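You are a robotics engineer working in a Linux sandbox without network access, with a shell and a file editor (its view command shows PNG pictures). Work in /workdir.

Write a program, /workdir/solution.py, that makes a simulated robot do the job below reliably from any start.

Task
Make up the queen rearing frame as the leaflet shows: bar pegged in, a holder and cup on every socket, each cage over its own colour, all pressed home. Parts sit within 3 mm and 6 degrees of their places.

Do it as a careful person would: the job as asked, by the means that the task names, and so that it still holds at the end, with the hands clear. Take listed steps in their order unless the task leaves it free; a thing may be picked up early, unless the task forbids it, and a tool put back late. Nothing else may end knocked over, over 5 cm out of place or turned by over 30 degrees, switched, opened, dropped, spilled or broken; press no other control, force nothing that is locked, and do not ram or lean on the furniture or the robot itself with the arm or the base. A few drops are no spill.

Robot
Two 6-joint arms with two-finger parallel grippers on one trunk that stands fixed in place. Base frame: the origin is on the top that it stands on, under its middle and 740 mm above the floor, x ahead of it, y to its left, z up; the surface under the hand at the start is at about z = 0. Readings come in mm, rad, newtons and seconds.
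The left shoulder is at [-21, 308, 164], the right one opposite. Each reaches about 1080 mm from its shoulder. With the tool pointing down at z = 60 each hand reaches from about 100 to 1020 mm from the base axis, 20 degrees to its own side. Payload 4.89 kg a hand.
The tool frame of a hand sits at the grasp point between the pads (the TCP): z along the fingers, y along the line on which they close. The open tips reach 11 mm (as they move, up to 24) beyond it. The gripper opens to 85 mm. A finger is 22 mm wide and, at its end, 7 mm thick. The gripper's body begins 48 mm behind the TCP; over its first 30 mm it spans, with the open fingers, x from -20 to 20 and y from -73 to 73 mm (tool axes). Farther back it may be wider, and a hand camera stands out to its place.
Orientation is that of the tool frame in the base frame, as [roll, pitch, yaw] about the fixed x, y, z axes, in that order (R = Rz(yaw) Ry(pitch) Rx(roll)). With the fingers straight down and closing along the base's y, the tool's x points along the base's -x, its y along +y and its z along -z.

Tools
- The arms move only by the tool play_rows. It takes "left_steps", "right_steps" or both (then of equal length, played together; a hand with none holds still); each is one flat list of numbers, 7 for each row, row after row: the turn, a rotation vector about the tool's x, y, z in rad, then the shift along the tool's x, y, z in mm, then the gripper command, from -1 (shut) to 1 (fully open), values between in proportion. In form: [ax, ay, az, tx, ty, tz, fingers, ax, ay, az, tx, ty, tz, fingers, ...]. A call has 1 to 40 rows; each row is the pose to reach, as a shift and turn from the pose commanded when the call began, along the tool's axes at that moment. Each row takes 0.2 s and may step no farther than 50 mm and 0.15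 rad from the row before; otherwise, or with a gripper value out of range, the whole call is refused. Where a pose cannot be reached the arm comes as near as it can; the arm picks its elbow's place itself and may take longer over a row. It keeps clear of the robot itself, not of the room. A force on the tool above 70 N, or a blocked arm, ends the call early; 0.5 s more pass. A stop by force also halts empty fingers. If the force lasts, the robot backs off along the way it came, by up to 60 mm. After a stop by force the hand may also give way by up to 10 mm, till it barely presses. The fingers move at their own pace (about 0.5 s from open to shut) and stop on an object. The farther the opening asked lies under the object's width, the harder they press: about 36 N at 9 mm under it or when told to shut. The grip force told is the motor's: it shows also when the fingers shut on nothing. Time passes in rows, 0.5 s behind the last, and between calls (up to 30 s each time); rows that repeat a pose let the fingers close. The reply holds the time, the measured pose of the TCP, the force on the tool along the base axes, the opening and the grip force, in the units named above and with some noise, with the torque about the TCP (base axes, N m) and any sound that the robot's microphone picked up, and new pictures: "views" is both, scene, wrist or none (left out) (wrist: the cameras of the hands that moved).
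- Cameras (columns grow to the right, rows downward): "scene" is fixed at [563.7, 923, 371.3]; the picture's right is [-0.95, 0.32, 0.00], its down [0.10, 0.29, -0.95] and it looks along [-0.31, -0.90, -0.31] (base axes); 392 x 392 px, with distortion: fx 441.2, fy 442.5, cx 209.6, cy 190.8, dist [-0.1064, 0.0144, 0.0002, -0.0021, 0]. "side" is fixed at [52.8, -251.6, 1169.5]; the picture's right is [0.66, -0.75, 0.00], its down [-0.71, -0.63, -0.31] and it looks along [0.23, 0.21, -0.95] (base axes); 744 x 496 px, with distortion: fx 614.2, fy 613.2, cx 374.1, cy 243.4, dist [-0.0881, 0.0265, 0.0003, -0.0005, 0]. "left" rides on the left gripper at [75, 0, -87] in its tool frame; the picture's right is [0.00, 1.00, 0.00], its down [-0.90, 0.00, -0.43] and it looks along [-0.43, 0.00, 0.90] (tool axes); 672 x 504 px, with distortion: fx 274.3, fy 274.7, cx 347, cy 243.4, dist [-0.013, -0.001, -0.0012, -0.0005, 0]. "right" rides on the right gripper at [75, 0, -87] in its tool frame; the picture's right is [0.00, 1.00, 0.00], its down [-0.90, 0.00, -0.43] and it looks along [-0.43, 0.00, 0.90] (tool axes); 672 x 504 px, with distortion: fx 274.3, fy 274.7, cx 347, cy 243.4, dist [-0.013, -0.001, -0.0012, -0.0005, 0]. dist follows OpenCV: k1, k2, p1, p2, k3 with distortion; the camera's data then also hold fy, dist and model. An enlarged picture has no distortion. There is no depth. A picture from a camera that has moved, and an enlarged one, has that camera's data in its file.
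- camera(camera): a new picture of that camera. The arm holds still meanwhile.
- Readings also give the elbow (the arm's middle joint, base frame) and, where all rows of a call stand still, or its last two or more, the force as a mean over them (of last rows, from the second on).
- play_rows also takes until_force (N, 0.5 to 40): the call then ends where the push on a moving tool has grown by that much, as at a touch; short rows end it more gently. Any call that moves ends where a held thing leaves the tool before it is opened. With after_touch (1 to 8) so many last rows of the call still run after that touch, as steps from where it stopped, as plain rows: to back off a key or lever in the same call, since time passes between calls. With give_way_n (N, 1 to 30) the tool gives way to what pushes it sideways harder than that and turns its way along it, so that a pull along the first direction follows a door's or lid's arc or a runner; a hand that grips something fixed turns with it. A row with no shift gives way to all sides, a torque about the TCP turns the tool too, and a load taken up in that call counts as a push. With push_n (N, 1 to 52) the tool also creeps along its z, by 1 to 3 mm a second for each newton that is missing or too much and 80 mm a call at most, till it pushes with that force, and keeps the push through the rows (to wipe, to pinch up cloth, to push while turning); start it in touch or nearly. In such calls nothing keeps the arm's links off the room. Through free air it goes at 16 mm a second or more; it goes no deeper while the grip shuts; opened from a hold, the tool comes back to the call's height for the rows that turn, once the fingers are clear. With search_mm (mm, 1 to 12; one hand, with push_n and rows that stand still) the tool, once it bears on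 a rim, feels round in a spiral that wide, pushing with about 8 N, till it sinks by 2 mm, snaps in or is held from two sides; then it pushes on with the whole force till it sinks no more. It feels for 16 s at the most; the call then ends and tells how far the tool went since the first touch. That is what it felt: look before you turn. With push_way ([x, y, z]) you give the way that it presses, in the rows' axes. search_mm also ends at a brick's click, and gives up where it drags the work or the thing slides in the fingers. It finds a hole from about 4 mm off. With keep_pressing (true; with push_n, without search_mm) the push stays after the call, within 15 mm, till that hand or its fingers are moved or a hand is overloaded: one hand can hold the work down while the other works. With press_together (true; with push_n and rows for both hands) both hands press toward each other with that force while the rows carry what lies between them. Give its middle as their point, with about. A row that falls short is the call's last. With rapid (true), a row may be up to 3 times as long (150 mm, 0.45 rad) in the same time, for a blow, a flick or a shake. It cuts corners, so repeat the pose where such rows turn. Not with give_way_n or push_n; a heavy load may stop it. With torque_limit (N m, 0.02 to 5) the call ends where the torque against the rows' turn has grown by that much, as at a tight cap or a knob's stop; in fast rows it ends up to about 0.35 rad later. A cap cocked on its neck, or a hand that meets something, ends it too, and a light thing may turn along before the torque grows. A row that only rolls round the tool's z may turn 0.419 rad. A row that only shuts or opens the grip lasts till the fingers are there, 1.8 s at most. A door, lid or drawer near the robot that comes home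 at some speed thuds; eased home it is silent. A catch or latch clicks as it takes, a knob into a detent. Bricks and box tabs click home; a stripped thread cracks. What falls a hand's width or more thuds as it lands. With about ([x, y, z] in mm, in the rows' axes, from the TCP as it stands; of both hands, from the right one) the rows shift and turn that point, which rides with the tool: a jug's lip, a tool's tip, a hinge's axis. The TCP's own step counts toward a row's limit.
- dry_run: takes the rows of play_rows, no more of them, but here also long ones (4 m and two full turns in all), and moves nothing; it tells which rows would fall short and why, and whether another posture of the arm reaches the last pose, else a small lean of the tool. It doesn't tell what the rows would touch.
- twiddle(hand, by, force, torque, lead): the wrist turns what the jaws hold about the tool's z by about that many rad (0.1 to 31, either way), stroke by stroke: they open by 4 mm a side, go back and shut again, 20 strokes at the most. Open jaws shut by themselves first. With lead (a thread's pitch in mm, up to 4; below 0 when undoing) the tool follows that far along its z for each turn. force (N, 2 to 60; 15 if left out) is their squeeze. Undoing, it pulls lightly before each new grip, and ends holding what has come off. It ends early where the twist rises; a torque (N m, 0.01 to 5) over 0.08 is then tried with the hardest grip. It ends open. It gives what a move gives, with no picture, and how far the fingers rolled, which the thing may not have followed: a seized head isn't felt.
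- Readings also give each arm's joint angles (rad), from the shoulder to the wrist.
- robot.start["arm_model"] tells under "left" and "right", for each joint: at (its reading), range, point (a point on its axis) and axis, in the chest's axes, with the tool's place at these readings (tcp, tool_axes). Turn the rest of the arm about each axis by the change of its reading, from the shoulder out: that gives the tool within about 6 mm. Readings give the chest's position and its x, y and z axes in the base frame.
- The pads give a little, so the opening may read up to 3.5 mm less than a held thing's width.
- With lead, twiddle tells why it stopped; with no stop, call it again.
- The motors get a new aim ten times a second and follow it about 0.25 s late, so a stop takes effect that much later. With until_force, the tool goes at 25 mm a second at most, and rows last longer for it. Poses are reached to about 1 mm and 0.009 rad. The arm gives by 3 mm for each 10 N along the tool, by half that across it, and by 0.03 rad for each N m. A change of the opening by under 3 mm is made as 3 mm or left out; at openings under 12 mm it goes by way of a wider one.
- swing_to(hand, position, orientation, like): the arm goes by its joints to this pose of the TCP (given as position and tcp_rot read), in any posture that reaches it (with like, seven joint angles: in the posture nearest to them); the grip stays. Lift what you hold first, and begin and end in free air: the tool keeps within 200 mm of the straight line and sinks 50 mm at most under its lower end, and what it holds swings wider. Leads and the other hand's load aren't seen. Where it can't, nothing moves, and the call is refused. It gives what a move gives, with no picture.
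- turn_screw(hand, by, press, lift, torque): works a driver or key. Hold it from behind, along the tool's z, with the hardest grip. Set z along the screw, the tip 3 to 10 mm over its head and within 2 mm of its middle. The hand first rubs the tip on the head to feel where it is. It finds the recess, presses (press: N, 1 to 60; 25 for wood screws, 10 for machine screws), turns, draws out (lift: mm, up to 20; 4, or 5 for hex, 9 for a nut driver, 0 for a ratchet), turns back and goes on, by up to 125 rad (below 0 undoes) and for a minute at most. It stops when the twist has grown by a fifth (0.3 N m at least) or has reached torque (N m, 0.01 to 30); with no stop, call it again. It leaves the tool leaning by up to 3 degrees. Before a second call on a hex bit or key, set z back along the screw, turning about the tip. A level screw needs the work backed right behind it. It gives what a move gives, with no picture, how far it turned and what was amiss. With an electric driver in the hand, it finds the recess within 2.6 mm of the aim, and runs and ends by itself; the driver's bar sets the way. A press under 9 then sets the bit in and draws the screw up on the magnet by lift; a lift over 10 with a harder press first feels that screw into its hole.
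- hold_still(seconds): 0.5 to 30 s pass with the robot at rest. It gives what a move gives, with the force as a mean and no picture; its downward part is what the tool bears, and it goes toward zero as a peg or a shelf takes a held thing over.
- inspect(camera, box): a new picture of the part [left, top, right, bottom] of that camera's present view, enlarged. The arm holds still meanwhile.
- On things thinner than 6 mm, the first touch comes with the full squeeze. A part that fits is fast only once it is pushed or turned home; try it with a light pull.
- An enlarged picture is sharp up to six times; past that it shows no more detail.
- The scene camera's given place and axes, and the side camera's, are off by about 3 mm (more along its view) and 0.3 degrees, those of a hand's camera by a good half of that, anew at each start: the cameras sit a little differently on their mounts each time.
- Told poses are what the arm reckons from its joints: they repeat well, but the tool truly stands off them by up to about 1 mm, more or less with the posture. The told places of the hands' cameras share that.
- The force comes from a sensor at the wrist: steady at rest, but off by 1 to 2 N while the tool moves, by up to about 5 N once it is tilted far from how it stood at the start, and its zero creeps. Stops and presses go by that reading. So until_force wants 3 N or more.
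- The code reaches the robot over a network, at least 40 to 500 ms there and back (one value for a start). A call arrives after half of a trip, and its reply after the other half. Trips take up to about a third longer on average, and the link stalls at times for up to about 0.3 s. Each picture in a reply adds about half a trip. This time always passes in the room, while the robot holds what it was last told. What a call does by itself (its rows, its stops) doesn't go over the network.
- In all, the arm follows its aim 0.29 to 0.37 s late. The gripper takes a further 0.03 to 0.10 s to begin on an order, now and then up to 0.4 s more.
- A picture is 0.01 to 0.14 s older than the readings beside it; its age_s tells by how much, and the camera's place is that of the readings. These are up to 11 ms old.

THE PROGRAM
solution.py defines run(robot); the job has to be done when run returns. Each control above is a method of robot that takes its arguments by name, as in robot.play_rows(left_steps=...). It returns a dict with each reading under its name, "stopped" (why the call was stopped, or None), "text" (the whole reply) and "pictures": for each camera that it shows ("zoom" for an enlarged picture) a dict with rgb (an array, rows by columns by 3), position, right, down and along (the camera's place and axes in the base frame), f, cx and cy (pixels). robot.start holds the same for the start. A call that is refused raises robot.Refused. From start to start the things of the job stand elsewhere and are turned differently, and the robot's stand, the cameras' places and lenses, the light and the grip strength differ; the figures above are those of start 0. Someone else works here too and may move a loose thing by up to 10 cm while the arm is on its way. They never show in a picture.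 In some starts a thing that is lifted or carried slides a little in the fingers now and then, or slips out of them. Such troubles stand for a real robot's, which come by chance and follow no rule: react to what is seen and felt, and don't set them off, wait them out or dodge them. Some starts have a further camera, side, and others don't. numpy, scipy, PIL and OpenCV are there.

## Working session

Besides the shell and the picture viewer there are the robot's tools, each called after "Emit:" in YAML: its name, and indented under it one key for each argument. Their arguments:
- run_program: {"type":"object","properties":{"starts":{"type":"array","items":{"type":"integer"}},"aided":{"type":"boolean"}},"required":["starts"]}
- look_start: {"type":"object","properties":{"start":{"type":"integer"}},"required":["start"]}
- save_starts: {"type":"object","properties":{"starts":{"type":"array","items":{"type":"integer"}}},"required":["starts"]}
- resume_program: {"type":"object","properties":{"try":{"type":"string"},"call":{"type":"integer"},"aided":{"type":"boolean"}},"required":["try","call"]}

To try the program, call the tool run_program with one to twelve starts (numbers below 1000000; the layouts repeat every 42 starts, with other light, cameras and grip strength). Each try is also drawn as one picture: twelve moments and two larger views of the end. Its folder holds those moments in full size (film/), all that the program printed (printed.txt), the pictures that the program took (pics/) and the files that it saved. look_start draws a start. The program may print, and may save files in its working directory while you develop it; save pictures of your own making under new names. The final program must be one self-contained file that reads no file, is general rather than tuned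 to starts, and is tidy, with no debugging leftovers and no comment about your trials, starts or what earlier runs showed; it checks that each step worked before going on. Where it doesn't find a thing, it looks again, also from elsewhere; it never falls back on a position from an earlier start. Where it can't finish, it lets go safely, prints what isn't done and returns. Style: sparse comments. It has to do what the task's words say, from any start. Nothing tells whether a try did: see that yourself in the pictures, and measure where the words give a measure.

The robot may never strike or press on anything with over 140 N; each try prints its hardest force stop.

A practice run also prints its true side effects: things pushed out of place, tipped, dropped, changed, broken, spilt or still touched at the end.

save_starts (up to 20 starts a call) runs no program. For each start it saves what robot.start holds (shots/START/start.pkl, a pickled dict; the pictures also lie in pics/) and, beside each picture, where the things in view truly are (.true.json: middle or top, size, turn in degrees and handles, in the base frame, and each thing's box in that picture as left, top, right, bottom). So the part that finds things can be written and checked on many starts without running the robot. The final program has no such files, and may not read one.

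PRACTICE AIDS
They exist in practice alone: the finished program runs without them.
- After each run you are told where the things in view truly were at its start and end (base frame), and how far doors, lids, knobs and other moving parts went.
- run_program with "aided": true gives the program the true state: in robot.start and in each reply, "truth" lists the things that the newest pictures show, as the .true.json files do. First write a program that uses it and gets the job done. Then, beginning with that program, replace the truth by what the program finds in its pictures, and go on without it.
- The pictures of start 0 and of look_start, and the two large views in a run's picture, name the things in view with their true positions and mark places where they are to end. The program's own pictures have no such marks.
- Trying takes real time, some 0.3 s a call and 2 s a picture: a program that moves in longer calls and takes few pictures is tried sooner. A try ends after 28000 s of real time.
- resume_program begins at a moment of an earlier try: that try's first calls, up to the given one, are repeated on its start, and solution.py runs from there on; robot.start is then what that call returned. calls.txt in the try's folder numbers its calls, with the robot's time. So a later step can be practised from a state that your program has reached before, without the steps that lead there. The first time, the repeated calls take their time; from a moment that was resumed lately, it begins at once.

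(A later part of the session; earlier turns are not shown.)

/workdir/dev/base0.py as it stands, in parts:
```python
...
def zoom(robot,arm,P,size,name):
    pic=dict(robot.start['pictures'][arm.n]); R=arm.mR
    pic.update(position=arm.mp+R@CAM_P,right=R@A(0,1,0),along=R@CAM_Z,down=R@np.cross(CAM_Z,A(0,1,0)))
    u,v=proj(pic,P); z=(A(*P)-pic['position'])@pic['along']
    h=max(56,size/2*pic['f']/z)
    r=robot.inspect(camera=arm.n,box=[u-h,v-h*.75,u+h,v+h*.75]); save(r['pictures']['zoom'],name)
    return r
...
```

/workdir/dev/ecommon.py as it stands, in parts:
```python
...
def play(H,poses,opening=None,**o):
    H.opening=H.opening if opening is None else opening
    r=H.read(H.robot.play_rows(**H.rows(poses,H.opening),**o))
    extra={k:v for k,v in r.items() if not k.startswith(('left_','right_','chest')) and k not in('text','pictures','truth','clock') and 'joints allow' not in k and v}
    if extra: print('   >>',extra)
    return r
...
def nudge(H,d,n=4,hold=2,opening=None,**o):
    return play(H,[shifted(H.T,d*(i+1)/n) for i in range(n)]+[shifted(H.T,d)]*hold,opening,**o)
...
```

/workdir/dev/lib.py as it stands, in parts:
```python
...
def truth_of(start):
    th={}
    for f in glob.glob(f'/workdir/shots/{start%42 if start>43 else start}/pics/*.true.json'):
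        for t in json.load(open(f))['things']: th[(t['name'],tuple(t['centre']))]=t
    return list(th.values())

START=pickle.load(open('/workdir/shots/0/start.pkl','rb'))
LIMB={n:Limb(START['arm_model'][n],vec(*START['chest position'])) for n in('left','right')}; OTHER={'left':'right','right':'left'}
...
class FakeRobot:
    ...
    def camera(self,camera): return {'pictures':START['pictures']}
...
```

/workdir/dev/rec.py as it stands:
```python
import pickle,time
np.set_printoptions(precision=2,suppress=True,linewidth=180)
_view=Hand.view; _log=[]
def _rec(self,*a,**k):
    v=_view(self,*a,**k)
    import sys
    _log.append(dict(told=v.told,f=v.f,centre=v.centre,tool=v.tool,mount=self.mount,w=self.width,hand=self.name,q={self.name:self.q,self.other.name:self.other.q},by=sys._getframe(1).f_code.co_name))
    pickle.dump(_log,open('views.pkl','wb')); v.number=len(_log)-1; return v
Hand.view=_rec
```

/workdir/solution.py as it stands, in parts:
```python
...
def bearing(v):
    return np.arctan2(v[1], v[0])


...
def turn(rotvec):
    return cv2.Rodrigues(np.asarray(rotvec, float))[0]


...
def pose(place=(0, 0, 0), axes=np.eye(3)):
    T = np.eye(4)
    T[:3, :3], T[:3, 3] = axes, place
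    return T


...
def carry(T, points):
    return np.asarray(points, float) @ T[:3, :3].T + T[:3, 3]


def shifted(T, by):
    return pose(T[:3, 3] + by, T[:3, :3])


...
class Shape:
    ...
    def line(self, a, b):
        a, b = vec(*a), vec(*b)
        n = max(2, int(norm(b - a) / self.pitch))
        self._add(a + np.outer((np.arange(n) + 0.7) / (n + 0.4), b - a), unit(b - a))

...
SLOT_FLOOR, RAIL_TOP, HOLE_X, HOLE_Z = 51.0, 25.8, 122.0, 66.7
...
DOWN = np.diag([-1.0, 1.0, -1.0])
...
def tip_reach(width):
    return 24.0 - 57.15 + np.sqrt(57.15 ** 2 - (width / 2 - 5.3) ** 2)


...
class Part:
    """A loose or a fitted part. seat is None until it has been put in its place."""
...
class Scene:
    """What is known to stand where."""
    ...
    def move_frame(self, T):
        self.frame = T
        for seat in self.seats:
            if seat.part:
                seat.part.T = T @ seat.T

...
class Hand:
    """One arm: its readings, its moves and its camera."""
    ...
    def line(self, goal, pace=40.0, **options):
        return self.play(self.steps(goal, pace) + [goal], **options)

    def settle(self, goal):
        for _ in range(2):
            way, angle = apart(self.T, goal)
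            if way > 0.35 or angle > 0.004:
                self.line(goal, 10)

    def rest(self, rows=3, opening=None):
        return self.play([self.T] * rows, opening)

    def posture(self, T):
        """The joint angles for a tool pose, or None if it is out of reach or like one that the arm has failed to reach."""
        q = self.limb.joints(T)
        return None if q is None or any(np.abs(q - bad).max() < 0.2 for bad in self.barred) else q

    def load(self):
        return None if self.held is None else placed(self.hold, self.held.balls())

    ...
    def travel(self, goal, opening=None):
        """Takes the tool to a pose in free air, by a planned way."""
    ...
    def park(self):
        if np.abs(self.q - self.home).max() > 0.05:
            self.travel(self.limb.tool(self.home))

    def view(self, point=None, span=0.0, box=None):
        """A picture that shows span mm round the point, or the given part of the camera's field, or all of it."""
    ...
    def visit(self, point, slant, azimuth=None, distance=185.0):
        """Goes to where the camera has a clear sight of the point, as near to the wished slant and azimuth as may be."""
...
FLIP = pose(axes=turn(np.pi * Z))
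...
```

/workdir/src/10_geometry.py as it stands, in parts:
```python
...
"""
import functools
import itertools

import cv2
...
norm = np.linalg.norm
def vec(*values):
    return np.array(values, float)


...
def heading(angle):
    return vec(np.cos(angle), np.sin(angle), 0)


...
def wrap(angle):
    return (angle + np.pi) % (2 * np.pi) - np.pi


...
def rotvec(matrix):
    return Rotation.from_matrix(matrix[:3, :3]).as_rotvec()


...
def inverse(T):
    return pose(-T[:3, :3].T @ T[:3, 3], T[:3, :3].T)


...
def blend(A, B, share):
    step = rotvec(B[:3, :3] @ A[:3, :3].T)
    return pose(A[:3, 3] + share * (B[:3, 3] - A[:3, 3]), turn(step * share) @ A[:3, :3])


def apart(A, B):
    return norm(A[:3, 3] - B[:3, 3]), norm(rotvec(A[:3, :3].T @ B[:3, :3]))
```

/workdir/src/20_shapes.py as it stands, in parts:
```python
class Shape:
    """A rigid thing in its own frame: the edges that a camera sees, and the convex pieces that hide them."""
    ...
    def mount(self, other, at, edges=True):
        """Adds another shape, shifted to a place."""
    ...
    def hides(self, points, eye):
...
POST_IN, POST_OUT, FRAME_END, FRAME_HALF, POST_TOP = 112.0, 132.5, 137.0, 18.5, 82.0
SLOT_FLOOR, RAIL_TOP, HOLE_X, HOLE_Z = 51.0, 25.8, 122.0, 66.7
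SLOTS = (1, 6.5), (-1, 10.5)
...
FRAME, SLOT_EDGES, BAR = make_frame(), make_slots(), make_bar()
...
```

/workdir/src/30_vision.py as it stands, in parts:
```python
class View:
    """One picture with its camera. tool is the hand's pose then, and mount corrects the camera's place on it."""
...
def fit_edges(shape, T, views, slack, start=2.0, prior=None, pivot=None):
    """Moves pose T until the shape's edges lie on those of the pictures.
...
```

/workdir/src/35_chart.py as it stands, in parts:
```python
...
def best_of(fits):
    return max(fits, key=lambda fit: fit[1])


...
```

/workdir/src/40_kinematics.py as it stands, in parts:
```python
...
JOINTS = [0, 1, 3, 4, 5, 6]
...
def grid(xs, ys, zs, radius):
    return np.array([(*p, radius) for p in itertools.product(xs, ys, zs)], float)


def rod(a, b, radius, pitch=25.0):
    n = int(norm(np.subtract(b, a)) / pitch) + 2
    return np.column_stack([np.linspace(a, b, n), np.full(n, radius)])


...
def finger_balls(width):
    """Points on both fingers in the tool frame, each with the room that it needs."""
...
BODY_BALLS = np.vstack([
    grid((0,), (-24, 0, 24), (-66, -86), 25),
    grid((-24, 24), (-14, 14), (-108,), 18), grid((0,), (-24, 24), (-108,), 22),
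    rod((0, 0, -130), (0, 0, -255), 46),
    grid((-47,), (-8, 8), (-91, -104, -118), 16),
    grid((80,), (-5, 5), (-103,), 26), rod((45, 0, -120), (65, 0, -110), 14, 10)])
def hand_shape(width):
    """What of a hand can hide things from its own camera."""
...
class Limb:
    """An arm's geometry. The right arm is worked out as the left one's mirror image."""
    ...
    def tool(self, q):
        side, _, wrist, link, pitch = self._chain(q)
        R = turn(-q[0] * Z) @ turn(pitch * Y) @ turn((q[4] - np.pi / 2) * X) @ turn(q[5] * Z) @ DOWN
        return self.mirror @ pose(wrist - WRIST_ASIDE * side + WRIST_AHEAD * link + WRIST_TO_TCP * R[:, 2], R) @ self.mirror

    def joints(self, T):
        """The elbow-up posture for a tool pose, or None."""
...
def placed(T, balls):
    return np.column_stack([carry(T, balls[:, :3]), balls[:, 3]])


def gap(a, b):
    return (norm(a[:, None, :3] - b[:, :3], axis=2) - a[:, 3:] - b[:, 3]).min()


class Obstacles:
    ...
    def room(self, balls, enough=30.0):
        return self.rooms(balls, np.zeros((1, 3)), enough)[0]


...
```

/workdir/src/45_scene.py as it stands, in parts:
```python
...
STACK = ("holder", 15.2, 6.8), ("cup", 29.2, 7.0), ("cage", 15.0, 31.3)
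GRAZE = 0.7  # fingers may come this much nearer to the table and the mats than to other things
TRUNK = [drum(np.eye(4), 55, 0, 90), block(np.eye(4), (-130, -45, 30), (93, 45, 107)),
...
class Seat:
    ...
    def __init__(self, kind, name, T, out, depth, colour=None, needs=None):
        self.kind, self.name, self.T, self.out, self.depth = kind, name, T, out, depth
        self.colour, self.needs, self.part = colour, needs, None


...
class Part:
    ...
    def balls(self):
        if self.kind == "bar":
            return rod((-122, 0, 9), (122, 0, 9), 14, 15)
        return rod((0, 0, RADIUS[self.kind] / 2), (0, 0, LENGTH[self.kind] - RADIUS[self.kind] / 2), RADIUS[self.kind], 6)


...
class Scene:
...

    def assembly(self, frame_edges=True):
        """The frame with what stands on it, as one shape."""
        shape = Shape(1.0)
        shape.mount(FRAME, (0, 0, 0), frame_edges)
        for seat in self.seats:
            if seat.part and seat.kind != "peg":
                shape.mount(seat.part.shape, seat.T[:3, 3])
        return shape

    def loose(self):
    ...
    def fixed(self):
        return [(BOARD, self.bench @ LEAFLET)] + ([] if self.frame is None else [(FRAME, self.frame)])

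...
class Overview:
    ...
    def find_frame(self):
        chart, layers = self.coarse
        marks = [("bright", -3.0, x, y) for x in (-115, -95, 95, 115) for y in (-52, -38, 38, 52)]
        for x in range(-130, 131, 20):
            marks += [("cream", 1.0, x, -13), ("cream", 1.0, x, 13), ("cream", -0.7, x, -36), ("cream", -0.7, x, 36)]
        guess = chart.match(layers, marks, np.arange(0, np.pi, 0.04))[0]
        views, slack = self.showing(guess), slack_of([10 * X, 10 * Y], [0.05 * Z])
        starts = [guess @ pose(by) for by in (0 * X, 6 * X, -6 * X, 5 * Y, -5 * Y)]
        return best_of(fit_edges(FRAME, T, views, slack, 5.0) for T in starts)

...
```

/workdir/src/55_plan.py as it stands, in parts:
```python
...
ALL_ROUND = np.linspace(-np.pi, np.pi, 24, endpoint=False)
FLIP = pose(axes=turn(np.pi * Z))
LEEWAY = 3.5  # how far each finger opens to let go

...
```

```bash
cd /workdir && grep -n "camera\|inspect" runs/022_start0/calls.txt | awk -F: '{print $2}' | awk '{printf "%s:%s ", $1, substr($4,1,3)}'; echo
cat > dev/spy.py <<'EOF'
class Spy:
    def __init__(s,r): s._r=r; s.start=r.start; s.Refused=r.Refused; s.n=0
    def __getattr__(s,k):
        f=getattr(s._r,k)
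        def g(**a):
            r=f(**a); s.n+=1
            if r.get('heard') or 'microphone' in r.get('text',''): print('   HEARD',s.n,k,r.get('heard'))
            return r
        return g
EOF
cat > dev/e10.py <<'EOF'
def run(robot):
    robot=Spy(robot)
    I=pickle.load(open('/workdir/runs/021_start0/info2.pkl','rb'))
    sc=Scene(); sc.bench=I['bench']; sc.frame=I['frame']; L,R=Hand(robot,'left',sc),Hand(robot,'right',sc); L.other,R.other=R,L
    L.mount,R.mount=I['mount']['left'],I['mount']['right']
    sc.frame[:3,3]=(428,25.8,0)
    for k in (0,1,5,10):
        s=sc.seats[k]; s.part=Part(s.kind,np.eye(4)); s.part.seat=s; sc.parts.append(s.part)
    sc.move_frame(sc.frame); cup=sc.seats[10].part
    H=R; P=pose(carry(cup.T,(0,0,8.5))+tip_reach(11)*Z,turn(bearing(sc.frame[:3,1])*Z)@DOWN)
    if H.posture(P) is None or abs(H.posture(P)[5])>2: P=P@FLIP
    H.travel(shifted(P,40*Z),25); H.line(P,5); H.settle(P); play(H,[H.T]*2,0); H.rest(); f0=H.force.copy(); print(H.width)
    for k in range(9):
        nudge(H,1.0*Z,2,3); print('pull',k+1,H.T[:3,3]-P[:3,3],H.force-f0,H.width)
    nudge(H,-9*Z,6,3); print('back',H.T[:3,3]-P[:3,3],H.force-f0)
    for k in range(7):
        nudge(H,-1.5*Z,2,3); print('push',k+1,H.T[:3,3]-P[:3,3],H.force-f0,H.width)
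    nudge(H,10.5*Z,3); play(H,[H.T]*2,25); H.line(shifted(H.T,50*Z)); R.park()
    H=L; P=sc.frame@pose((-HOLE_X,-9,70.6+tip_reach(55)),DOWN)
    if H.posture(P) is None or abs(H.posture(P)[5])>2: P=P@FLIP
    H.travel(shifted(P,40*Z),70); H.line(P,5,until_force=5); H.settle(P); H.rest(); f0=H.force.copy()
    for w in (60,56,53,50,40,0):
        r=play(H,[H.T]*4,w); print('squeeze',w,H.width,r['left_grip_force'],H.force-f0)
    H.view(carry(sc.frame,(-HOLE_X,-9,70)),110); play(H,[H.T]*2,70); H.line(shifted(H.T,50*Z))
    c=carry(sc.frame,(-HOLE_X,-9,70)); H.visit(c,0); H.view(c,90)
EOF
cat src/*.py dev/rec.py dev/ecommon.py dev/spy.py dev/e10.py > solution.py
```

```text
3:ins 10:ins 13:cam 26:cam 27:cam 29:ins 36:ins 38:ins 43:ins 47:cam 51:cam 55:cam 59:cam 62:cam 63:cam 64:cam 66:cam 68:cam 70:cam 72:cam 74:cam 76:cam 80:ins 81:cam 82:cam 84:ins 86:ins 88:ins 90:ins 94:ins 96:ins 99:ins 116:ins 121:ins 144:ins 145:cam 148:ins 150:ins 154:ins 156:ins 159:ins 178:ins 183:ins 207:ins 208:cam 210:ins 212:ins 216:ins 218:ins 221:ins 248:ins 253:ins 276:ins 277:cam 
```

Emit:
resume_program:
  try: "022_start0"
  call: 208

```text
start 0: the program ran to its end; ended at 440 s after 43 calls; force stops 0; side effects: none; picture: runs/023_start0/film.png
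truly, at the start (base frame, mm): rearing frame middle [426.0, 26.0, 41.0], turned -93.0 degrees; cell bar middle [465.0, 335.0, 19.0], turned -90.0 degrees; locking peg middle [359.0, 218.0, 15.0], turned -66.0 degrees; locking peg middle [363.0, 399.0, 15.0], turned 93.0 degrees; cell cup middle [363.0, -285.0, 17.0], turned 75.0 degrees; cell cup middle [495.0, -372.0, 17.0], turned -14.0 degrees; cell cup middle [418.0, -333.0, 17.0], turned 64.0 degrees; cell cup middle [397.0, -287.0, 17.0], turned 36.0 degrees; cell cup middle [339.0, -169.0, 17.0], turned -104.0 degrees; cup holder middle [298.0, 412.0, 16.0], turned 66.0 degrees; queen cage middle [498.0, -259.0, 20.0], turned -166.0 degrees; cup holder middle [178.0, 407.0, 8.0], turned -113.0 degrees; queen cage middle [222.0, -428.0, 11.0], turned -124.0 degrees; cup holder middle [293.0, 257.0, 16.0], turned 12.0 degrees; queen cage middle [501.0, -167.0, 20.0], turned -99.0 degrees; cup holder middle [219.0, 232.0, 8.0], turned -172.0 degrees
truly, at the end (base frame, mm): rearing frame middle [427.0, 26.0, 41.0], turned -93.0 degrees; cell bar middle [428.0, 26.0, 61.0], turned -93.0 degrees; locking peg middle [426.0, 149.0, 66.0], turned -93.0 degrees; locking peg middle [363.0, 399.0, 15.0], turned 93.0 degrees; cell cup middle [363.0, -285.0, 17.0], turned 75.0 degrees; cell cup middle [495.0, -372.0, 17.0], turned -14.0 degrees; cell cup middle [418.0, -333.0, 17.0], turned 64.0 degrees; cell cup middle [397.0, -287.0, 17.0], turned 36.0 degrees; cell cup middle [428.0, 26.0, 88.0], turned 38.0 degrees; cup holder middle [428.0, 26.0, 76.0], turned 42.0 degrees; queen cage middle [498.0, -259.0, 20.0], turned -166.0 degrees; cup holder middle [178.0, 407.0, 8.0], turned -113.0 degrees; queen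 cage middle [222.0, -428.0, 11.0], turned -124.0 degrees; cup holder middle [293.0, 257.0, 16.0], turned -176.0 degrees; queen cage middle [501.0, -167.0, 20.0], turned -99.0 degrees; cup holder middle [219.0, 232.0, 8.0], turned -172.0 degrees
11.5
pull 1 [ 0.37 -0.08  1.3 ] [-0.02 -0.31 -0.99] 11.5
pull 2 [ 0.27 -0.08  2.1 ] [ 0.17 -0.29 -1.39] 11.5
pull 3 [0.27 0.02 3.  ] [-0.05 -0.48 -1.38] 11.5
pull 4 [0.37 0.12 3.9 ] [-0.34 -0.42 -1.4 ] 11.5
pull 5 [ 0.27 -0.18  4.8 ] [-0.58 -0.67 -1.46] 11.5
pull 6 [0.37 0.02 5.9 ] [-0.65 -0.53 -1.05] 11.5
pull 7 [ 0.27 -0.38  6.8 ] [-0.2  -0.85 -0.97] 11.5
pull 8 [ 0.37 -0.18  7.7 ] [-0.47 -0.91 -0.68] 11.5
pull 9 [ 0.27 -0.18  8.8 ] [-0.46 -0.59 -1.37] 11.5
back [0.27 0.02 0.1 ] [-0.22 -0.37 -0.79]
push 1 [ 0.37  0.22 -0.1 ] [-0.95 -0.72  3.52] 11.5
push 2 [ 0.47  0.42 -0.2 ] [-1.42 -1.05  5.95] 11.5
push 3 [ 0.47  0.22 -0.2 ] [-1.24  0.24  8.15] 11.5
push 4 [ 0.97  0.52 -0.1 ] [-2.66 -2.41 12.98] 11.5
push 5 [ 1.07  0.42 -0.1 ] [-2.62 -0.8  15.04] 11.5
push 6 [ 1.07  0.62 -0.2 ] [-1.37 -1.85 19.18] 11.5
push 7 [ 1.07  0.82 -0.3 ] [-1.64 -2.18 21.51] 11.5
squeeze 60 60.5 0.2 [-0.01  0.01 -0.01]
squeeze 56 56.7 1.8 [ 2.01 -0.46  0.36]
squeeze 53 55.3 7.4 [ 2.93 -0.81  0.3 ]
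squeeze 50 54.9 16.9 [ 0.28 -0.05  2.39]
squeeze 40 54.9 35.3 [0.38 0.64 0.56]
squeeze 0 54.9 35.1 [0.32 0.91 0.5 ]
```

```bash
cd /workdir && ls runs/023_start0/film runs/023_start0/pics | tail -30; sed -n 205,252p runs/023_start0/calls.txt | awk '{printf "%s:%s ", $1,$2}'
```

```text
runs/023_start0/film:
00_117s.png
01_136s.png
02_154s.png
03_173s.png
04_198s.png
05_221s.png
06_267s.png
07_297s.png
08_330s.png
09_368s.png
10_410s.png
11_440s.png

runs/023_start0/pics:
247_side.json
247_side.png
248_left.json
248_left.png
249_right.json
249_right.png
291_zoom.json
291_zoom.png
295_zoom.json
295_zoom.png
205:342.7 206:345.5 207:345.7 208:346.1 209:346.4 210:346.8 211:349.4 212:352.2 213:353.7 214:355.2 215:357.1 216:358.9 217:360.9 218:362.7 219:364.6 220:366.5 221:368.4 222:370.2 223:372.1 224:374.8 225:376.7 226:378.5 227:380.4 228:382.2 229:384.1 230:386.0 231:387.9 232:389.8 233:391.2 234:392.8 235:398.3 236:402.8 237:405.6 238:406.9 239:408.1 240:409.6 241:411.6 242:413.4 243:415.1 244:421.6 245:428.1 246:434.5 247:434.8 248:436.3 249:437.8 250:439.7 251:439.9 
```

```bash
cd /workdir && python3 - <<'EOF'
import cv2,numpy as np
a=cv2.imread('runs/023_start0/film/09_368s.png'); b=cv2.imread('runs/023_start0/pics/291_zoom.png'); print(a.shape,b.shape)
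h=420
r=lambda i:cv2.resize(i,(int(i.shape[1]*h/i.shape[0]),h))
cv2.imwrite('tmp/a.png',np.hstack([r(a),r(b)]))
EOF
```

```text
(400, 640, 3) (506, 672, 3)
```

View /workdir/tmp/a.png

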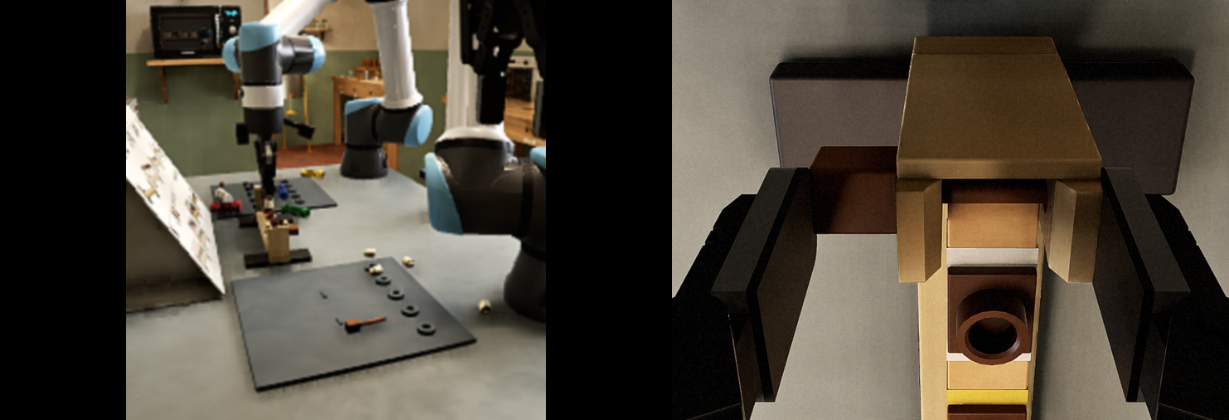

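```bash
cd /workdir && cat > solution.py <<'EOF'
import numpy as np
def run(robot):
    def tr():
        r=robot.camera(camera='side'); print([(t['name'],t['centre'],t['tilt']) for t in r.get('truth',[]) if np.linalg.norm(np.subtract(t['centre'],(426,26,80)))<70])
    tr(); r=robot.hold_still(seconds=1); print(r['right_position'],r['right_force'],r['text'][:600])
    for k in range(4):
        r=robot.play_rows(right_steps=[0,0,0,0,0,-3,-1]*5); print(r['right_position'],r['right_force'],r['right_width'],r.get('heard')); tr()
    robot.inspect(camera='right',box=[250,150,450,300])
EOF
```

```text
(no output)
```

Emit:
resume_program:
  try: "023_start0"
  call: 223
  aided: true

```text
start 0: the program ran to its end; ended at 384 s after 11 calls; force stops 0; side effects: queen cup5 is still touched; picture: runs/024_start0/film.png
truly, at the start (base frame, mm): rearing frame middle [426.0, 26.0, 41.0], turned -93.0 degrees; cell bar middle [465.0, 335.0, 19.0], turned -90.0 degrees; locking peg middle [359.0, 218.0, 15.0], turned -66.0 degrees; locking peg middle [363.0, 399.0, 15.0], turned 93.0 degrees; cell cup middle [363.0, -285.0, 17.0], turned 75.0 degrees; cell cup middle [495.0, -372.0, 17.0], turned -14.0 degrees; cell cup middle [418.0, -333.0, 17.0], turned 64.0 degrees; cell cup middle [397.0, -287.0, 17.0], turned 36.0 degrees; cell cup middle [339.0, -169.0, 17.0], turned -104.0 degrees; cup holder middle [298.0, 412.0, 16.0], turned 66.0 degrees; queen cage middle [498.0, -259.0, 20.0], turned -166.0 degrees; cup holder middle [178.0, 407.0, 8.0], turned -113.0 degrees; queen cage middle [222.0, -428.0, 11.0], turned -124.0 degrees; cup holder middle [293.0, 257.0, 16.0], turned 12.0 degrees; queen cage middle [501.0, -167.0, 20.0],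 turned -99.0 degrees; cup holder middle [219.0, 232.0, 8.0], turned -172.0 degrees
truly, at the end (base frame, mm): rearing frame middle [428.0, 26.0, 41.0], turned -93.0 degrees; cell bar middle [429.0, 26.0, 61.0], turned -93.0 degrees; locking peg middle [428.0, 149.0, 66.0], turned -94.0 degrees; locking peg middle [363.0, 399.0, 15.0], turned 93.0 degrees; cell cup middle [495.0, -372.0, 17.0], turned -14.0 degrees; cell cup middle [429.0, 25.0, 108.0], turned 38.0 degrees; cup holder middle [429.0, 26.0, 76.0], turned 42.0 degrees; queen cage middle [498.0, -259.0, 20.0], turned -166.0 degrees; cup holder middle [178.0, 407.0, 8.0], turned -113.0 degrees; queen cage middle [222.0, -428.0, 11.0], turned -124.0 degrees; cup holder middle [293.0, 257.0, 16.0], turned -176.0 degrees; queen cage middle [501.0, -167.0, 20.0], turned -99.0 degrees; cup holder middle [219.0, 232.0, 8.0], turned -172.0 degrees; queen cage middle [349.0, -103.0, 12.0], turned -135.0 degrees; cup holder middle [269.0, 168.0, 8.0], turned 65.0 degrees; queen cage middle [351.0, -242.0, 20.0], turned 176.0 degrees
[('rearing frame', [428.0, 26.0, 41.0], 0), ('cell bar', [429.0, 26.0, 61.0], 0), ('cell cup', [429.0, 25.0, 96.0], 2), ('cup holder', [429.0, 26.0, 76.0], 0)]
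[428.1, 25.6, 121.3] [-1.5, 0.0, 0.4] clock: 374.2
left_position: [339.0, 639.7, 330.9]
left_tcp_rot: [3.136, 0.0, 3.139]
left_force: [-0.4, 0.1, -0.6]
left_mean force: [-0.26, -0.05, -0.63]
left_ft_torque: [0.01, -0.06, 0.02]
left_width: 60.5
left_grip_force: 0.0
left_joint angles: [-1.051, -0.394, 0.0, 1.925, 1.534, 1.574, -1.052]
left_elbow: [-15.2, 275.1, 556.1]
right_position: [428.1, 25.6, 121.3]
right_tcp_rot: [3.14, 0.0, 3.098]
right_force: [-1.5, 0.0, 0.4]
right_mean force: [-1.27, -0.17, 0.52]
right_ft_torque: [0.01, -0.21, -0.03]
right_width: 11.5
right_grip_force: 35.5
right_joint angles: [0.646, 0.307, 0.0, 1.817, 2.1
[428.2, 25.8, 124.4] [-1.3, -0.1, 0.3] 11.5 None
[('rearing frame', [428.0, 26.0, 41.0], 0), ('cell bar', [429.0, 26.0, 61.0], 0), ('cell cup', [429.0, 25.0, 99.0], 2), ('cup holder', [429.0, 26.0, 76.0], 0)]
[428.3, 25.6, 127.4] [-1.2, -0.1, 0.8] 11.5 None
[('rearing frame', [428.0, 26.0, 41.0], 0), ('cell bar', [429.0, 26.0, 61.0], 0), ('cell cup', [429.0, 25.0, 102.0], 2), ('cup holder', [429.0, 26.0, 76.0], 0)]
[428.1, 25.5, 130.5] [-1.1, -0.4, 0.5] 11.5 None
[('rearing frame', [428.0, 26.0, 41.0], 0), ('cell bar', [429.0, 26.0, 61.0], 0), ('cell cup', [429.0, 25.0, 105.0], 2), ('cup holder', [429.0, 26.0, 76.0], 0)]
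[428.2, 25.5, 133.5] [-0.9, 0.4, 0.5] 11.5 None
[('rearing frame', [428.0, 26.0, 41.0], 0), ('cell bar', [429.0, 26.0, 61.0], 0), ('cell cup', [429.0, 25.0, 108.0], 2), ('cup holder', [429.0, 26.0, 76.0], 0)]
```

```bash
cd /workdir && ls runs/022_start0/pics | grep png | tr '\n' ' '; ls runs/00[1-5]*/pics | grep png | head -40 | tr '\n' ' '
```

```text
100_zoom.png 101_left.png 102_right.png 104_zoom.png 106_zoom.png 109_zoom.png 111_zoom.png 116_zoom.png 118_zoom.png 122_zoom.png 142_zoom.png 148_zoom.png 174_zoom.png 175_side.png 179_zoom.png 181_zoom.png 185_zoom.png 188_zoom.png 191_zoom.png 212_zoom.png 218_zoom.png 244_zoom.png 245_side.png 248_zoom.png 250_zoom.png 254_zoom.png 256_zoom.png 259_zoom.png 289_zoom.png 294_zoom.png 319_zoom.png 320_side.png 000_left.png 000_right.png 000_scene.png 000_side.png 000_left.png 000_right.png 000_scene.png 000_side.png 001_left.png 002_zoom.png 003_zoom.png 004_zoom.png 005_zoom.png 
```

```bash
cd /workdir && python3 - <<'EOF'
import cv2,numpy as np,glob
fs=['runs/022_start0/pics/%s_zoom.png'%n for n in (174,212,244,319)]
ims=[cv2.resize(cv2.imread(f),(560,420)) for f in fs]
cv2.imwrite('tmp/a.png',np.vstack([np.hstack(ims[:2]),np.hstack(ims[2:])]))
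print(glob.glob('runs/00[1-5]*/pics/*zoom.png'))
EOF
```

```text
['runs/005_start0/pics/004_zoom.png', 'runs/005_start0/pics/005_zoom.png', 'runs/005_start0/pics/003_zoom.png', 'runs/005_start0/pics/002_zoom.png']
```

View /workdir/tmp/a.png

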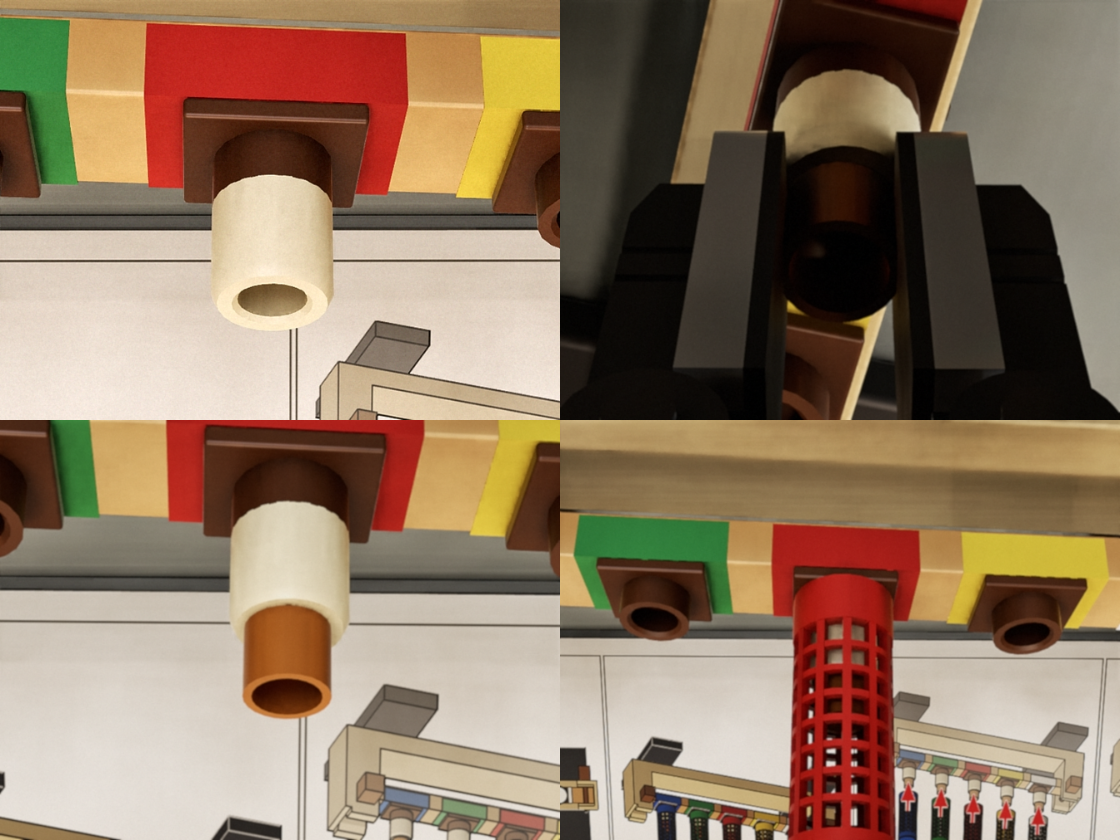

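```bash
cd /workdir
python3 - <<'EOF'
import sys; sys.path.insert(0,'dev')
from lib import *
b=pickle.load(open('tmp/bench.pkl','rb')); print(type(b),len(b)); k=list(b)[0]; print(k,b[k] if isinstance(b,dict) else '')
print(np.array(START['arm_model']['left']['range']).T, np.array(START['arm_model']['right']['range']).T)
from collections import Counter
for s in (0,2,5,8): print(s,Counter(t['name'] for t in truth_of(s)))
L=LIMB['left']; print(L.shoulder)
for s in range(42):
    if s==26: continue
    st=pickle.load(open(f'shots/{s}/start.pkl','rb')); f=vec(*st['arm_model']['left']['point'][0])+st['chest position']
    if s<6: print(s,f,st['left_position'],st['right_position'])
EOF
grep -n "bench.pkl" tmp/*.py | head
```

```text
<class 'dict'> 10
0 [[  1.     0.     0.   380.14]
 [ -0.     1.     0.    30.15]
 [  0.     0.     1.     0.  ]
 [  0.     0.     0.     1.  ]]
[[-2.97 -1.66  0.    0.03 -1.15 -2.97 -3.05]
 [ 2.97  1.95  0.    2.86  4.76  2.97  3.05]] [[-2.97 -1.66  0.    0.03 -1.15 -2.97 -3.05]
 [ 2.97  1.95  0.    2.86  4.76  2.97  3.05]]
0 Counter({'cell cup': 5, 'cup holder': 4, 'queen cage': 3, 'locking peg': 2, 'rearing frame': 1, 'cell bar': 1})
2 Counter({'cell cup': 5, 'cup holder': 4, 'queen cage': 3, 'locking peg': 2, 'rearing frame': 1, 'cell bar': 1})
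5 Counter({'cell cup': 5, 'cup holder': 4, 'queen cage': 3, 'locking peg': 2, 'rearing frame': 1, 'cell bar': 1})
8 Counter({'cell cup': 5, 'cup holder': 4, 'queen cage': 3, 'locking peg': 2, 'rearing frame': 1, 'cell bar': 1})
[ 59.8 419.9 164.1]
0 [ 59.8 419.9 164.1] [472.7, -45.8, 270.3] [521.4, -543.0, 272.2]
1 [ 60. 420. 164.] [560.9, -7.4, 313.9] [499.7, -486.1, 269.1]
2 [ 60.  419.9 163.9] [541.3, 148.4, 276.1] [652.1, -456.9, 272.2]
3 [ 60.1 419.9 164. ] [560.9, -28.1, 305.7] [307.5, -780.3, 310.8]
4 [ 60.1 420.1 163.9] [542.8, 142.0, 341.3] [523.3, -360.0, 351.1]
5 [ 60.2 419.9 163.9] [386.3, -38.0, 327.0] [448.1, -543.8, 319.7]
tmp/t1.py:10:pickle.dump(out,open('tmp/bench.pkl','wb'))
tmp/t2.py:3:B=pickle.load(open('tmp/bench.pkl','rb')); S={}
```

```bash
cd /workdir && python3 - <<'EOF'
import re
def sub(f,a,b,n=1):
    s=open(f).read(); assert a in s,(f,a); open(f,'w').write(s.replace(a,b,n))
sub('src/20_shapes.py','SLOT_FLOOR, RAIL_TOP, HOLE_X, HOLE_Z = 51.0, 25.8, 122.0, 66.7','SLOT_FLOOR, RAIL_TOP, HOLE_X, HOLE_Z = 50.0, 25.8, 122.0, 66.6')
sub('src/45_scene.py','''    def assembly(self, frame_edges=True):
        """The frame with what stands on it, as one shape."""
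        shape = Shape(1.0)
        shape.mount(FRAME, (0, 0, 0), frame_edges)
        for seat in self.seats:
            if seat.part and seat.kind != "peg":
                shape.mount(seat.part.shape, seat.T[:3, 3])
        return shape
''','''    def assembly(self, *kinds):
        """The frame with what stands on it as one shape, which has the edges of these kinds only."""
        shape = Shape(1.0)
        shape.mount(FRAME, (0, 0, 0), "frame" in kinds)
        for seat in self.seats:
            if seat.part and seat.kind != "peg":
                shape.mount(seat.part.shape, seat.T[:3, 3], seat.kind in kinds)
        return shape

    def fill(self, seat, part):
        seat.part, part.seat, part.T = part, seat, self.frame @ seat.T

    def forget(self, part):
        self.parts.remove(part)
        if part.seat:
            part.seat.part = None
''')
sub('src/45_scene.py','''        self.colour, self.needs, self.part = colour, needs, None
''','''        self.colour, self.needs, self.part, self.tries = colour, needs, None, 0
''')
sub('src/45_scene.py','''        return best_of(fit_edges(FRAME, T, views, slack, 5.0) for T in starts)''','''        T, share = best_of(fit_edges(FRAME, T, views, slack, 5.0) for T in starts)
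        before = self.scene.frame
        return T @ FLIP if before is not None and T[:3, 0] @ before[:3, 0] < 0 else T, share''')
sub('src/55_plan.py','FLIP = pose(axes=turn(np.pi * Z))\n','')
sub('src/45_scene.py','GRAZE = 0.7','FLIP = pose(axes=turn(np.pi * Z))\nGRAZE = 0.7')
EOF
cat > src/50_hand.py <<'EOF'
STIFFNESS = 2.4  # N for each mm that the arm is aimed into something


class Setback(Exception):
    """A step did not work; the job looks again and goes on from what it finds."""


class Hand:
    """One arm: its readings, its moves and its camera."""

    def __init__(self, robot, name, scene):
        self.robot, self.name, self.scene, self.other = robot, name, scene, None
        self.limb = Limb(robot.start["arm_model"][name], vec(*robot.start["chest position"]))
        self.side = self.limb.mirror[1, 1]
        self.read(robot.start)
        self.opening = self.width
        self.lens = robot.camera(camera=name)["pictures"][name]
        self.camera = inverse(self.T) @ View(self.lens).told
        self.mount = np.eye(4)
        self.held = self.hold = self.grasp = None
        self.snapped, self.barred = False, []
        self.foot = carry(self.limb.mirror, self.limb.shoulder)[:2]
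        self.home = self.limb.joints(pose((340, 640 * self.side, 330), DOWN))

    def call(self, control, **arguments):
        try:
            reply = getattr(self.robot, control)(**arguments)
        except self.robot.Refused as refusal:
            raise Setback(f"refused: {refusal}") from None
        self.snapped |= "snap" in str(reply.get("heard"))
        return reply

    def read(self, reply):
        get = lambda key: reply[f"{self.name}_{key}"]
        self.T = pose(get("position"), Rotation.from_euler("xyz", get("tcp_rot")).as_matrix())
        self.q = np.array(get("joint angles"))[JOINTS]
        self.width = get("width")
        self.force = vec(*reply.get(f"{self.name}_mean force", get("force")))

    def play(self, poses, opening=None, **options):
        """Goes through the poses. Tells why the robot stopped early, if it did."""
        self.opening = self.opening if opening is None else opening
        while poses:
            n = next((i for i, T in enumerate(poses) if i == 40 or apart(self.T, T)[1] > 2.9), len(poses))
            back, fingers = inverse(self.T), np.clip(self.opening / 42.5 - 1, -1, 1)
            steps = [float(v) for T in poses[:n] for v in (*rotvec(back @ T), *(back @ T)[:3, 3], fingers)]
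            reply = self.call("play_rows", **{f"{self.name}_steps": steps}, **options)
            self.read(reply)
            self.other.read(reply)
            if self.held and self.width < self.grasp.width - 2.5:
                raise Setback(f"the {self.held} is not in the fingers")
            if reply["stopped"]:
                log("      stopped:", reply["stopped"][:70], self.T[:3, 3], self.force)
                return reply["stopped"]
            if n < len(poses) and apart(self.T, poses[n - 1])[0] > 4:
                return "it fell short"
            poses = poses[n:]
        return None

    def steps(self, goal, pace=40.0, start=None):
        start = self.T if start is None else start
        way, angle = apart(start, goal)
        n = int(max(way / pace, angle / min(0.12, pace / 150))) + 1
        return [blend(start, goal, (i + 1) / n) for i in range(n)]

    def line(self, goal, pace=40.0, **options):
        return self.play(self.steps(goal, pace) + [goal], **options)

    def approach(self, goal, pace=5.0):
        """Goes straight to a pose close to other things, and stops at a touch."""
        if self.line(goal, pace, until_force=7) and apart(self.T, goal)[0] > 2:
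            raise Setback(f"the {self.name} hand met something on its way")
        for _ in range(2):
            way, angle = apart(self.T, goal)
            if way > 0.35 or angle > 0.004:
                self.line(goal, 5)

    def rest(self, opening=None):
        self.play([self.T] * 3, opening)
        return self.force

    def nudge(self, by):
        return self.play([shifted(self.T, by * share) for share in (0.5, 1, 1, 1)])

    def push(self, way, reach, limit, zero, step=3.0):
        """Pushes on till the tool has gone reach, bears limit N or has felt a snap, yielding sideways; then eases off.

        zero is the force in free air. Gives where the tool stood under the load, and that load.
        """
        start, stopped = self.T[:3, 3], False
        for _ in range(30):
            force, place = self.force - zero, self.T[:3, 3]
            left, load = reach - (place - start) @ way, -force @ way
            log("      push", round(left, 1), force, self.width, "SNAP" * self.snapped)
            if stopped or left < 0.3 or load > limit or self.snapped and load > 8:
                break
            on = min(step, max(1.0, (limit - load) / STIFFNESS + 0.5 + (load < 1) * step), left + 0.3 + 0.3 * max(load, 0))
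            stopped = self.nudge(on * way + 0.15 * (force + load * way))
        if norm(force) > 2:
            self.nudge(0.85 * force / STIFFNESS if load > 5 else 0.2 * force)
        return place, load

    def posture(self, T):
        """The joint angles for a tool pose, or None if it is out of reach or like one that the arm has failed to reach."""
        q = self.limb.joints(T)
        return None if q is None or any(np.abs(q - bad).max() < 0.15 for bad in self.barred) else q

    def arm_room(self, q, T, obstacles, other=None):
        """The room left round the arm and the body of the hand."""
        upper, fore, wrist = self.limb.balls(q)
        hand = placed(T, BODY_BALLS)
        outer = np.vstack([wrist, hand, placed(T, grid((0,), (-45, 0, 45), (-50, -5), 30))])
        theirs = self.other.bulk(tuple(self.other.home if other is None else other))
        return min(obstacles.room(hand), obstacles.room(np.vstack([fore, wrist])) - 15, gap(outer, upper) - 22,
                   gap(hand, fore) - 15, gap(np.vstack([upper, fore, outer]), theirs) - 15)

    @functools.lru_cache(8)
    def bulk(self, q):
        T = self.limb.tool(q)
        return np.vstack(self.limb.balls(q) + [placed(T, BODY_BALLS), placed(T, grid((0,), (-45, 45), (-40, 0), 35))])

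    def travel_room(self, q, obstacles, other=None):
        T = self.limb.tool(q)
        tips = placed(T, finger_balls(round(self.opening))[::3])
        if self.held:
            tips = np.vstack([tips, placed(T @ self.hold @ inverse(self.held.T), self.held.balls())])
        return min(self.arm_room(q, T, obstacles, other) + 8, obstacles.room(tips), tips[:, 2].min() - 25)

    def postures(self, a, b):
        return np.linspace(a, b, 2 + int(np.abs(b - a).max() / 0.03))

    def route(self, goal, extra, clearance):
        """Postures that lead to the posture goal, clear of everything, by way of some usual and some extra stops."""
        obstacles, ends = self.scene.obstacles(without=[self.held]), [self.q, goal]
        stops = [shifted(self.limb.tool(q), rise * Z) for q in ends for rise in (50, 120, 220)]
        stops += [pose((x, y * self.side, 330), turn(yaw * Z) @ DOWN)
                  for x, y in ((450, 0), (450, 300), (400, 550)) for yaw in (-2.2, 0, 2.2)]
        nodes = ends + [q for q in map(self.posture, stops) if q is not None]
        scatter = np.random.default_rng(0).normal(0, 0.3, (extra, 6))
        nodes += [q for q in scatter + np.resize(ends, (extra, 6))
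                  if self.limb.joints(self.limb.tool(q)) is not None and self.travel_room(q, obstacles, self.other.q) > clearance]
        spare = [self.travel_room(q, obstacles, self.other.q) for q in ends]

        def free(a, b):
            for q in self.postures(a, b)[2::3]:
                need = min([clearance] + [s - 2 + 1.4 * clearance * np.abs(q - e).max() for s, e in zip(spare, ends)])
                if self.travel_room(q, obstacles, self.other.q) < need:
                    return False
            return True

        cost = lambda a, b: 0.1 + norm((a - b) * (2, 2, 1.5, 1, 1, 0.7))
        queue, reached = [(0.0, 0.0, [0])], set()
        while queue:
            _, gone, path = heapq.heappop(queue)
            here = nodes[path[-1]]
            if path[-1] in reached or len(path) > 1 and not free(nodes[path[-2]], here):
                continue
            if path[-1] == 1:
                return [nodes[i] for i in path]
            reached.add(path[-1])
            for i, q in enumerate(nodes):
                if i not in reached:
                    heapq.heappush(queue, (gone + cost(here, q) + cost(q, goal), gone + cost(here, q), path + [i]))
        return None

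    def travel(self, goal, opening=None):
        """Takes the tool to a pose in free air, by a planned way."""
        q = self.limb.joints(goal)
        route = q is not None and (self.route(q, 0, 18) or self.route(q, 60, 14) or self.route(q, 120, 8))
        if not route:
            self.barred += [] if q is None else [q]
            raise Setback(f"no free way for the {self.name} arm")
        fine = [self.limb.tool(p) for a, b in zip(route, route[1:]) for p in self.postures(a, b)]
        poses = [self.T]
        for T, after in zip(fine, fine[1:]):
            way, angle = apart(poses[-1], after)
            if way > 45 or angle > 0.135:
                poses.append(T)
        stopped = self.play(poses[1:] + self.steps(goal, start=poses[-1]) + [goal], opening)
        way, angle = apart(self.T, goal)
        if stopped or way > 5 or angle > 0.03:
            log("      short", goal[:3, 3], q, self.T[:3, 3], self.q, len(route))
            self.barred += [] if stopped else [q]
            raise Setback(f"the {self.name} arm did not arrive: {stopped or 'it fell short'}")

    @property
    def parked(self):
        return np.abs(self.q - self.home).max() < 0.05

    def park(self):
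        if not self.parked:
            self.travel(self.limb.tool(self.home))

    def view(self, point=None, span=0.0, box=None):
        """A picture that shows span mm round the point, or the given part of the camera's field, or all of it."""
        height, width = self.lens["rgb"].shape[:2]
        if point is not None:
            local = carry(inverse(self.T @ self.camera), point)
            half = np.clip(span / 2 * self.lens["f"] / local[2], width / 12, width / 2) * vec(1, height / width)
            middle = vec(self.lens["cx"], self.lens["cy"]) + self.lens["f"] * local[:2] / local[2]
            middle = np.clip(middle, half, (width, height) - half)
            box = np.r_[middle - half, middle + half].clip(0, (width, height) * 2)
        if box is None:
            picture = self.call("camera", camera=self.name)["pictures"][self.name]
        else:
            picture = self.call("inspect", camera=self.name, box=[float(v) for v in box])["pictures"]["zoom"]
        robot = np.vstack(self.limb.balls(self.q)[:2] + [self.other.bulk(tuple(self.other.q)), rod((0, 0, 20), (-100, 0, 500), 48)])
        return View(picture, self.T, self.mount, [(hand_shape(self.width), self.T)], robot)

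    def viewpoint(self, point, slant, azimuth=None, distance=185.0):
        """A tool pose from which the camera has a clear sight of the point, near to the wished slant and azimuth."""
        obstacles, options = self.scene.obstacles(without=[self.held]), []
        for a, less, lean, more in itertools.product(np.arange(-np.pi, np.pi, np.pi / 8), (0, 0.25, 0.5), (-0.2, -0.6, 0.15), (0, 45, 110)):
            off = abs(slant - less)
            R = turn(a * Z) @ turn(-(off + lean) * Y) @ DOWN
            eye = point - (distance + more) * (np.sin(off) * heading(a) - np.cos(off) * Z)
            T = pose(eye - R @ self.camera[:3, 3], R)
            q = self.posture(T)
            if q is not None:
                wish = 0 if azimuth is None else 6 * abs(wrap(a - azimuth))
                options.append((norm((q - self.q) * (1, 1, 1, 1, 1, 0.6)) + wish + 10 * less + 2 * abs(lean + 0.2) + more / 25, T, q, eye))
        round_it = point + 12 * np.array([X, -X, Y, -Y, Z])
        hidden = lambda shape, P, eye: shape.hides(carry(inverse(P), round_it), carry(inverse(P), eye)).any()
        screens = [(shape, P) for shape, P in self.scene.fixed() if not hidden(shape, P, point + 200 * Z)]
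        for _, T, q, eye in sorted(options, key=lambda option: option[0]):
            if not any(hidden(shape, P, eye) for shape, P in screens) and self.travel_room(q, obstacles) > 20:
                return T
        return None
EOF
python3 - <<'EOF'
def sub(f,a,b,n=1):
    s=open(f).read(); assert a in s,(f,a); open(f,'w').write(s.replace(a,b,n))
sub('/workdir/src/10_geometry.py','import functools\n','import functools\nimport heapq\n')
sub('/workdir/src/50_hand.py','placed(T @ self.hold @ inverse(self.held.T), self.held.balls())','placed(T @ self.hold, self.held.balls())')
EOF
```

```text
(no output)
```

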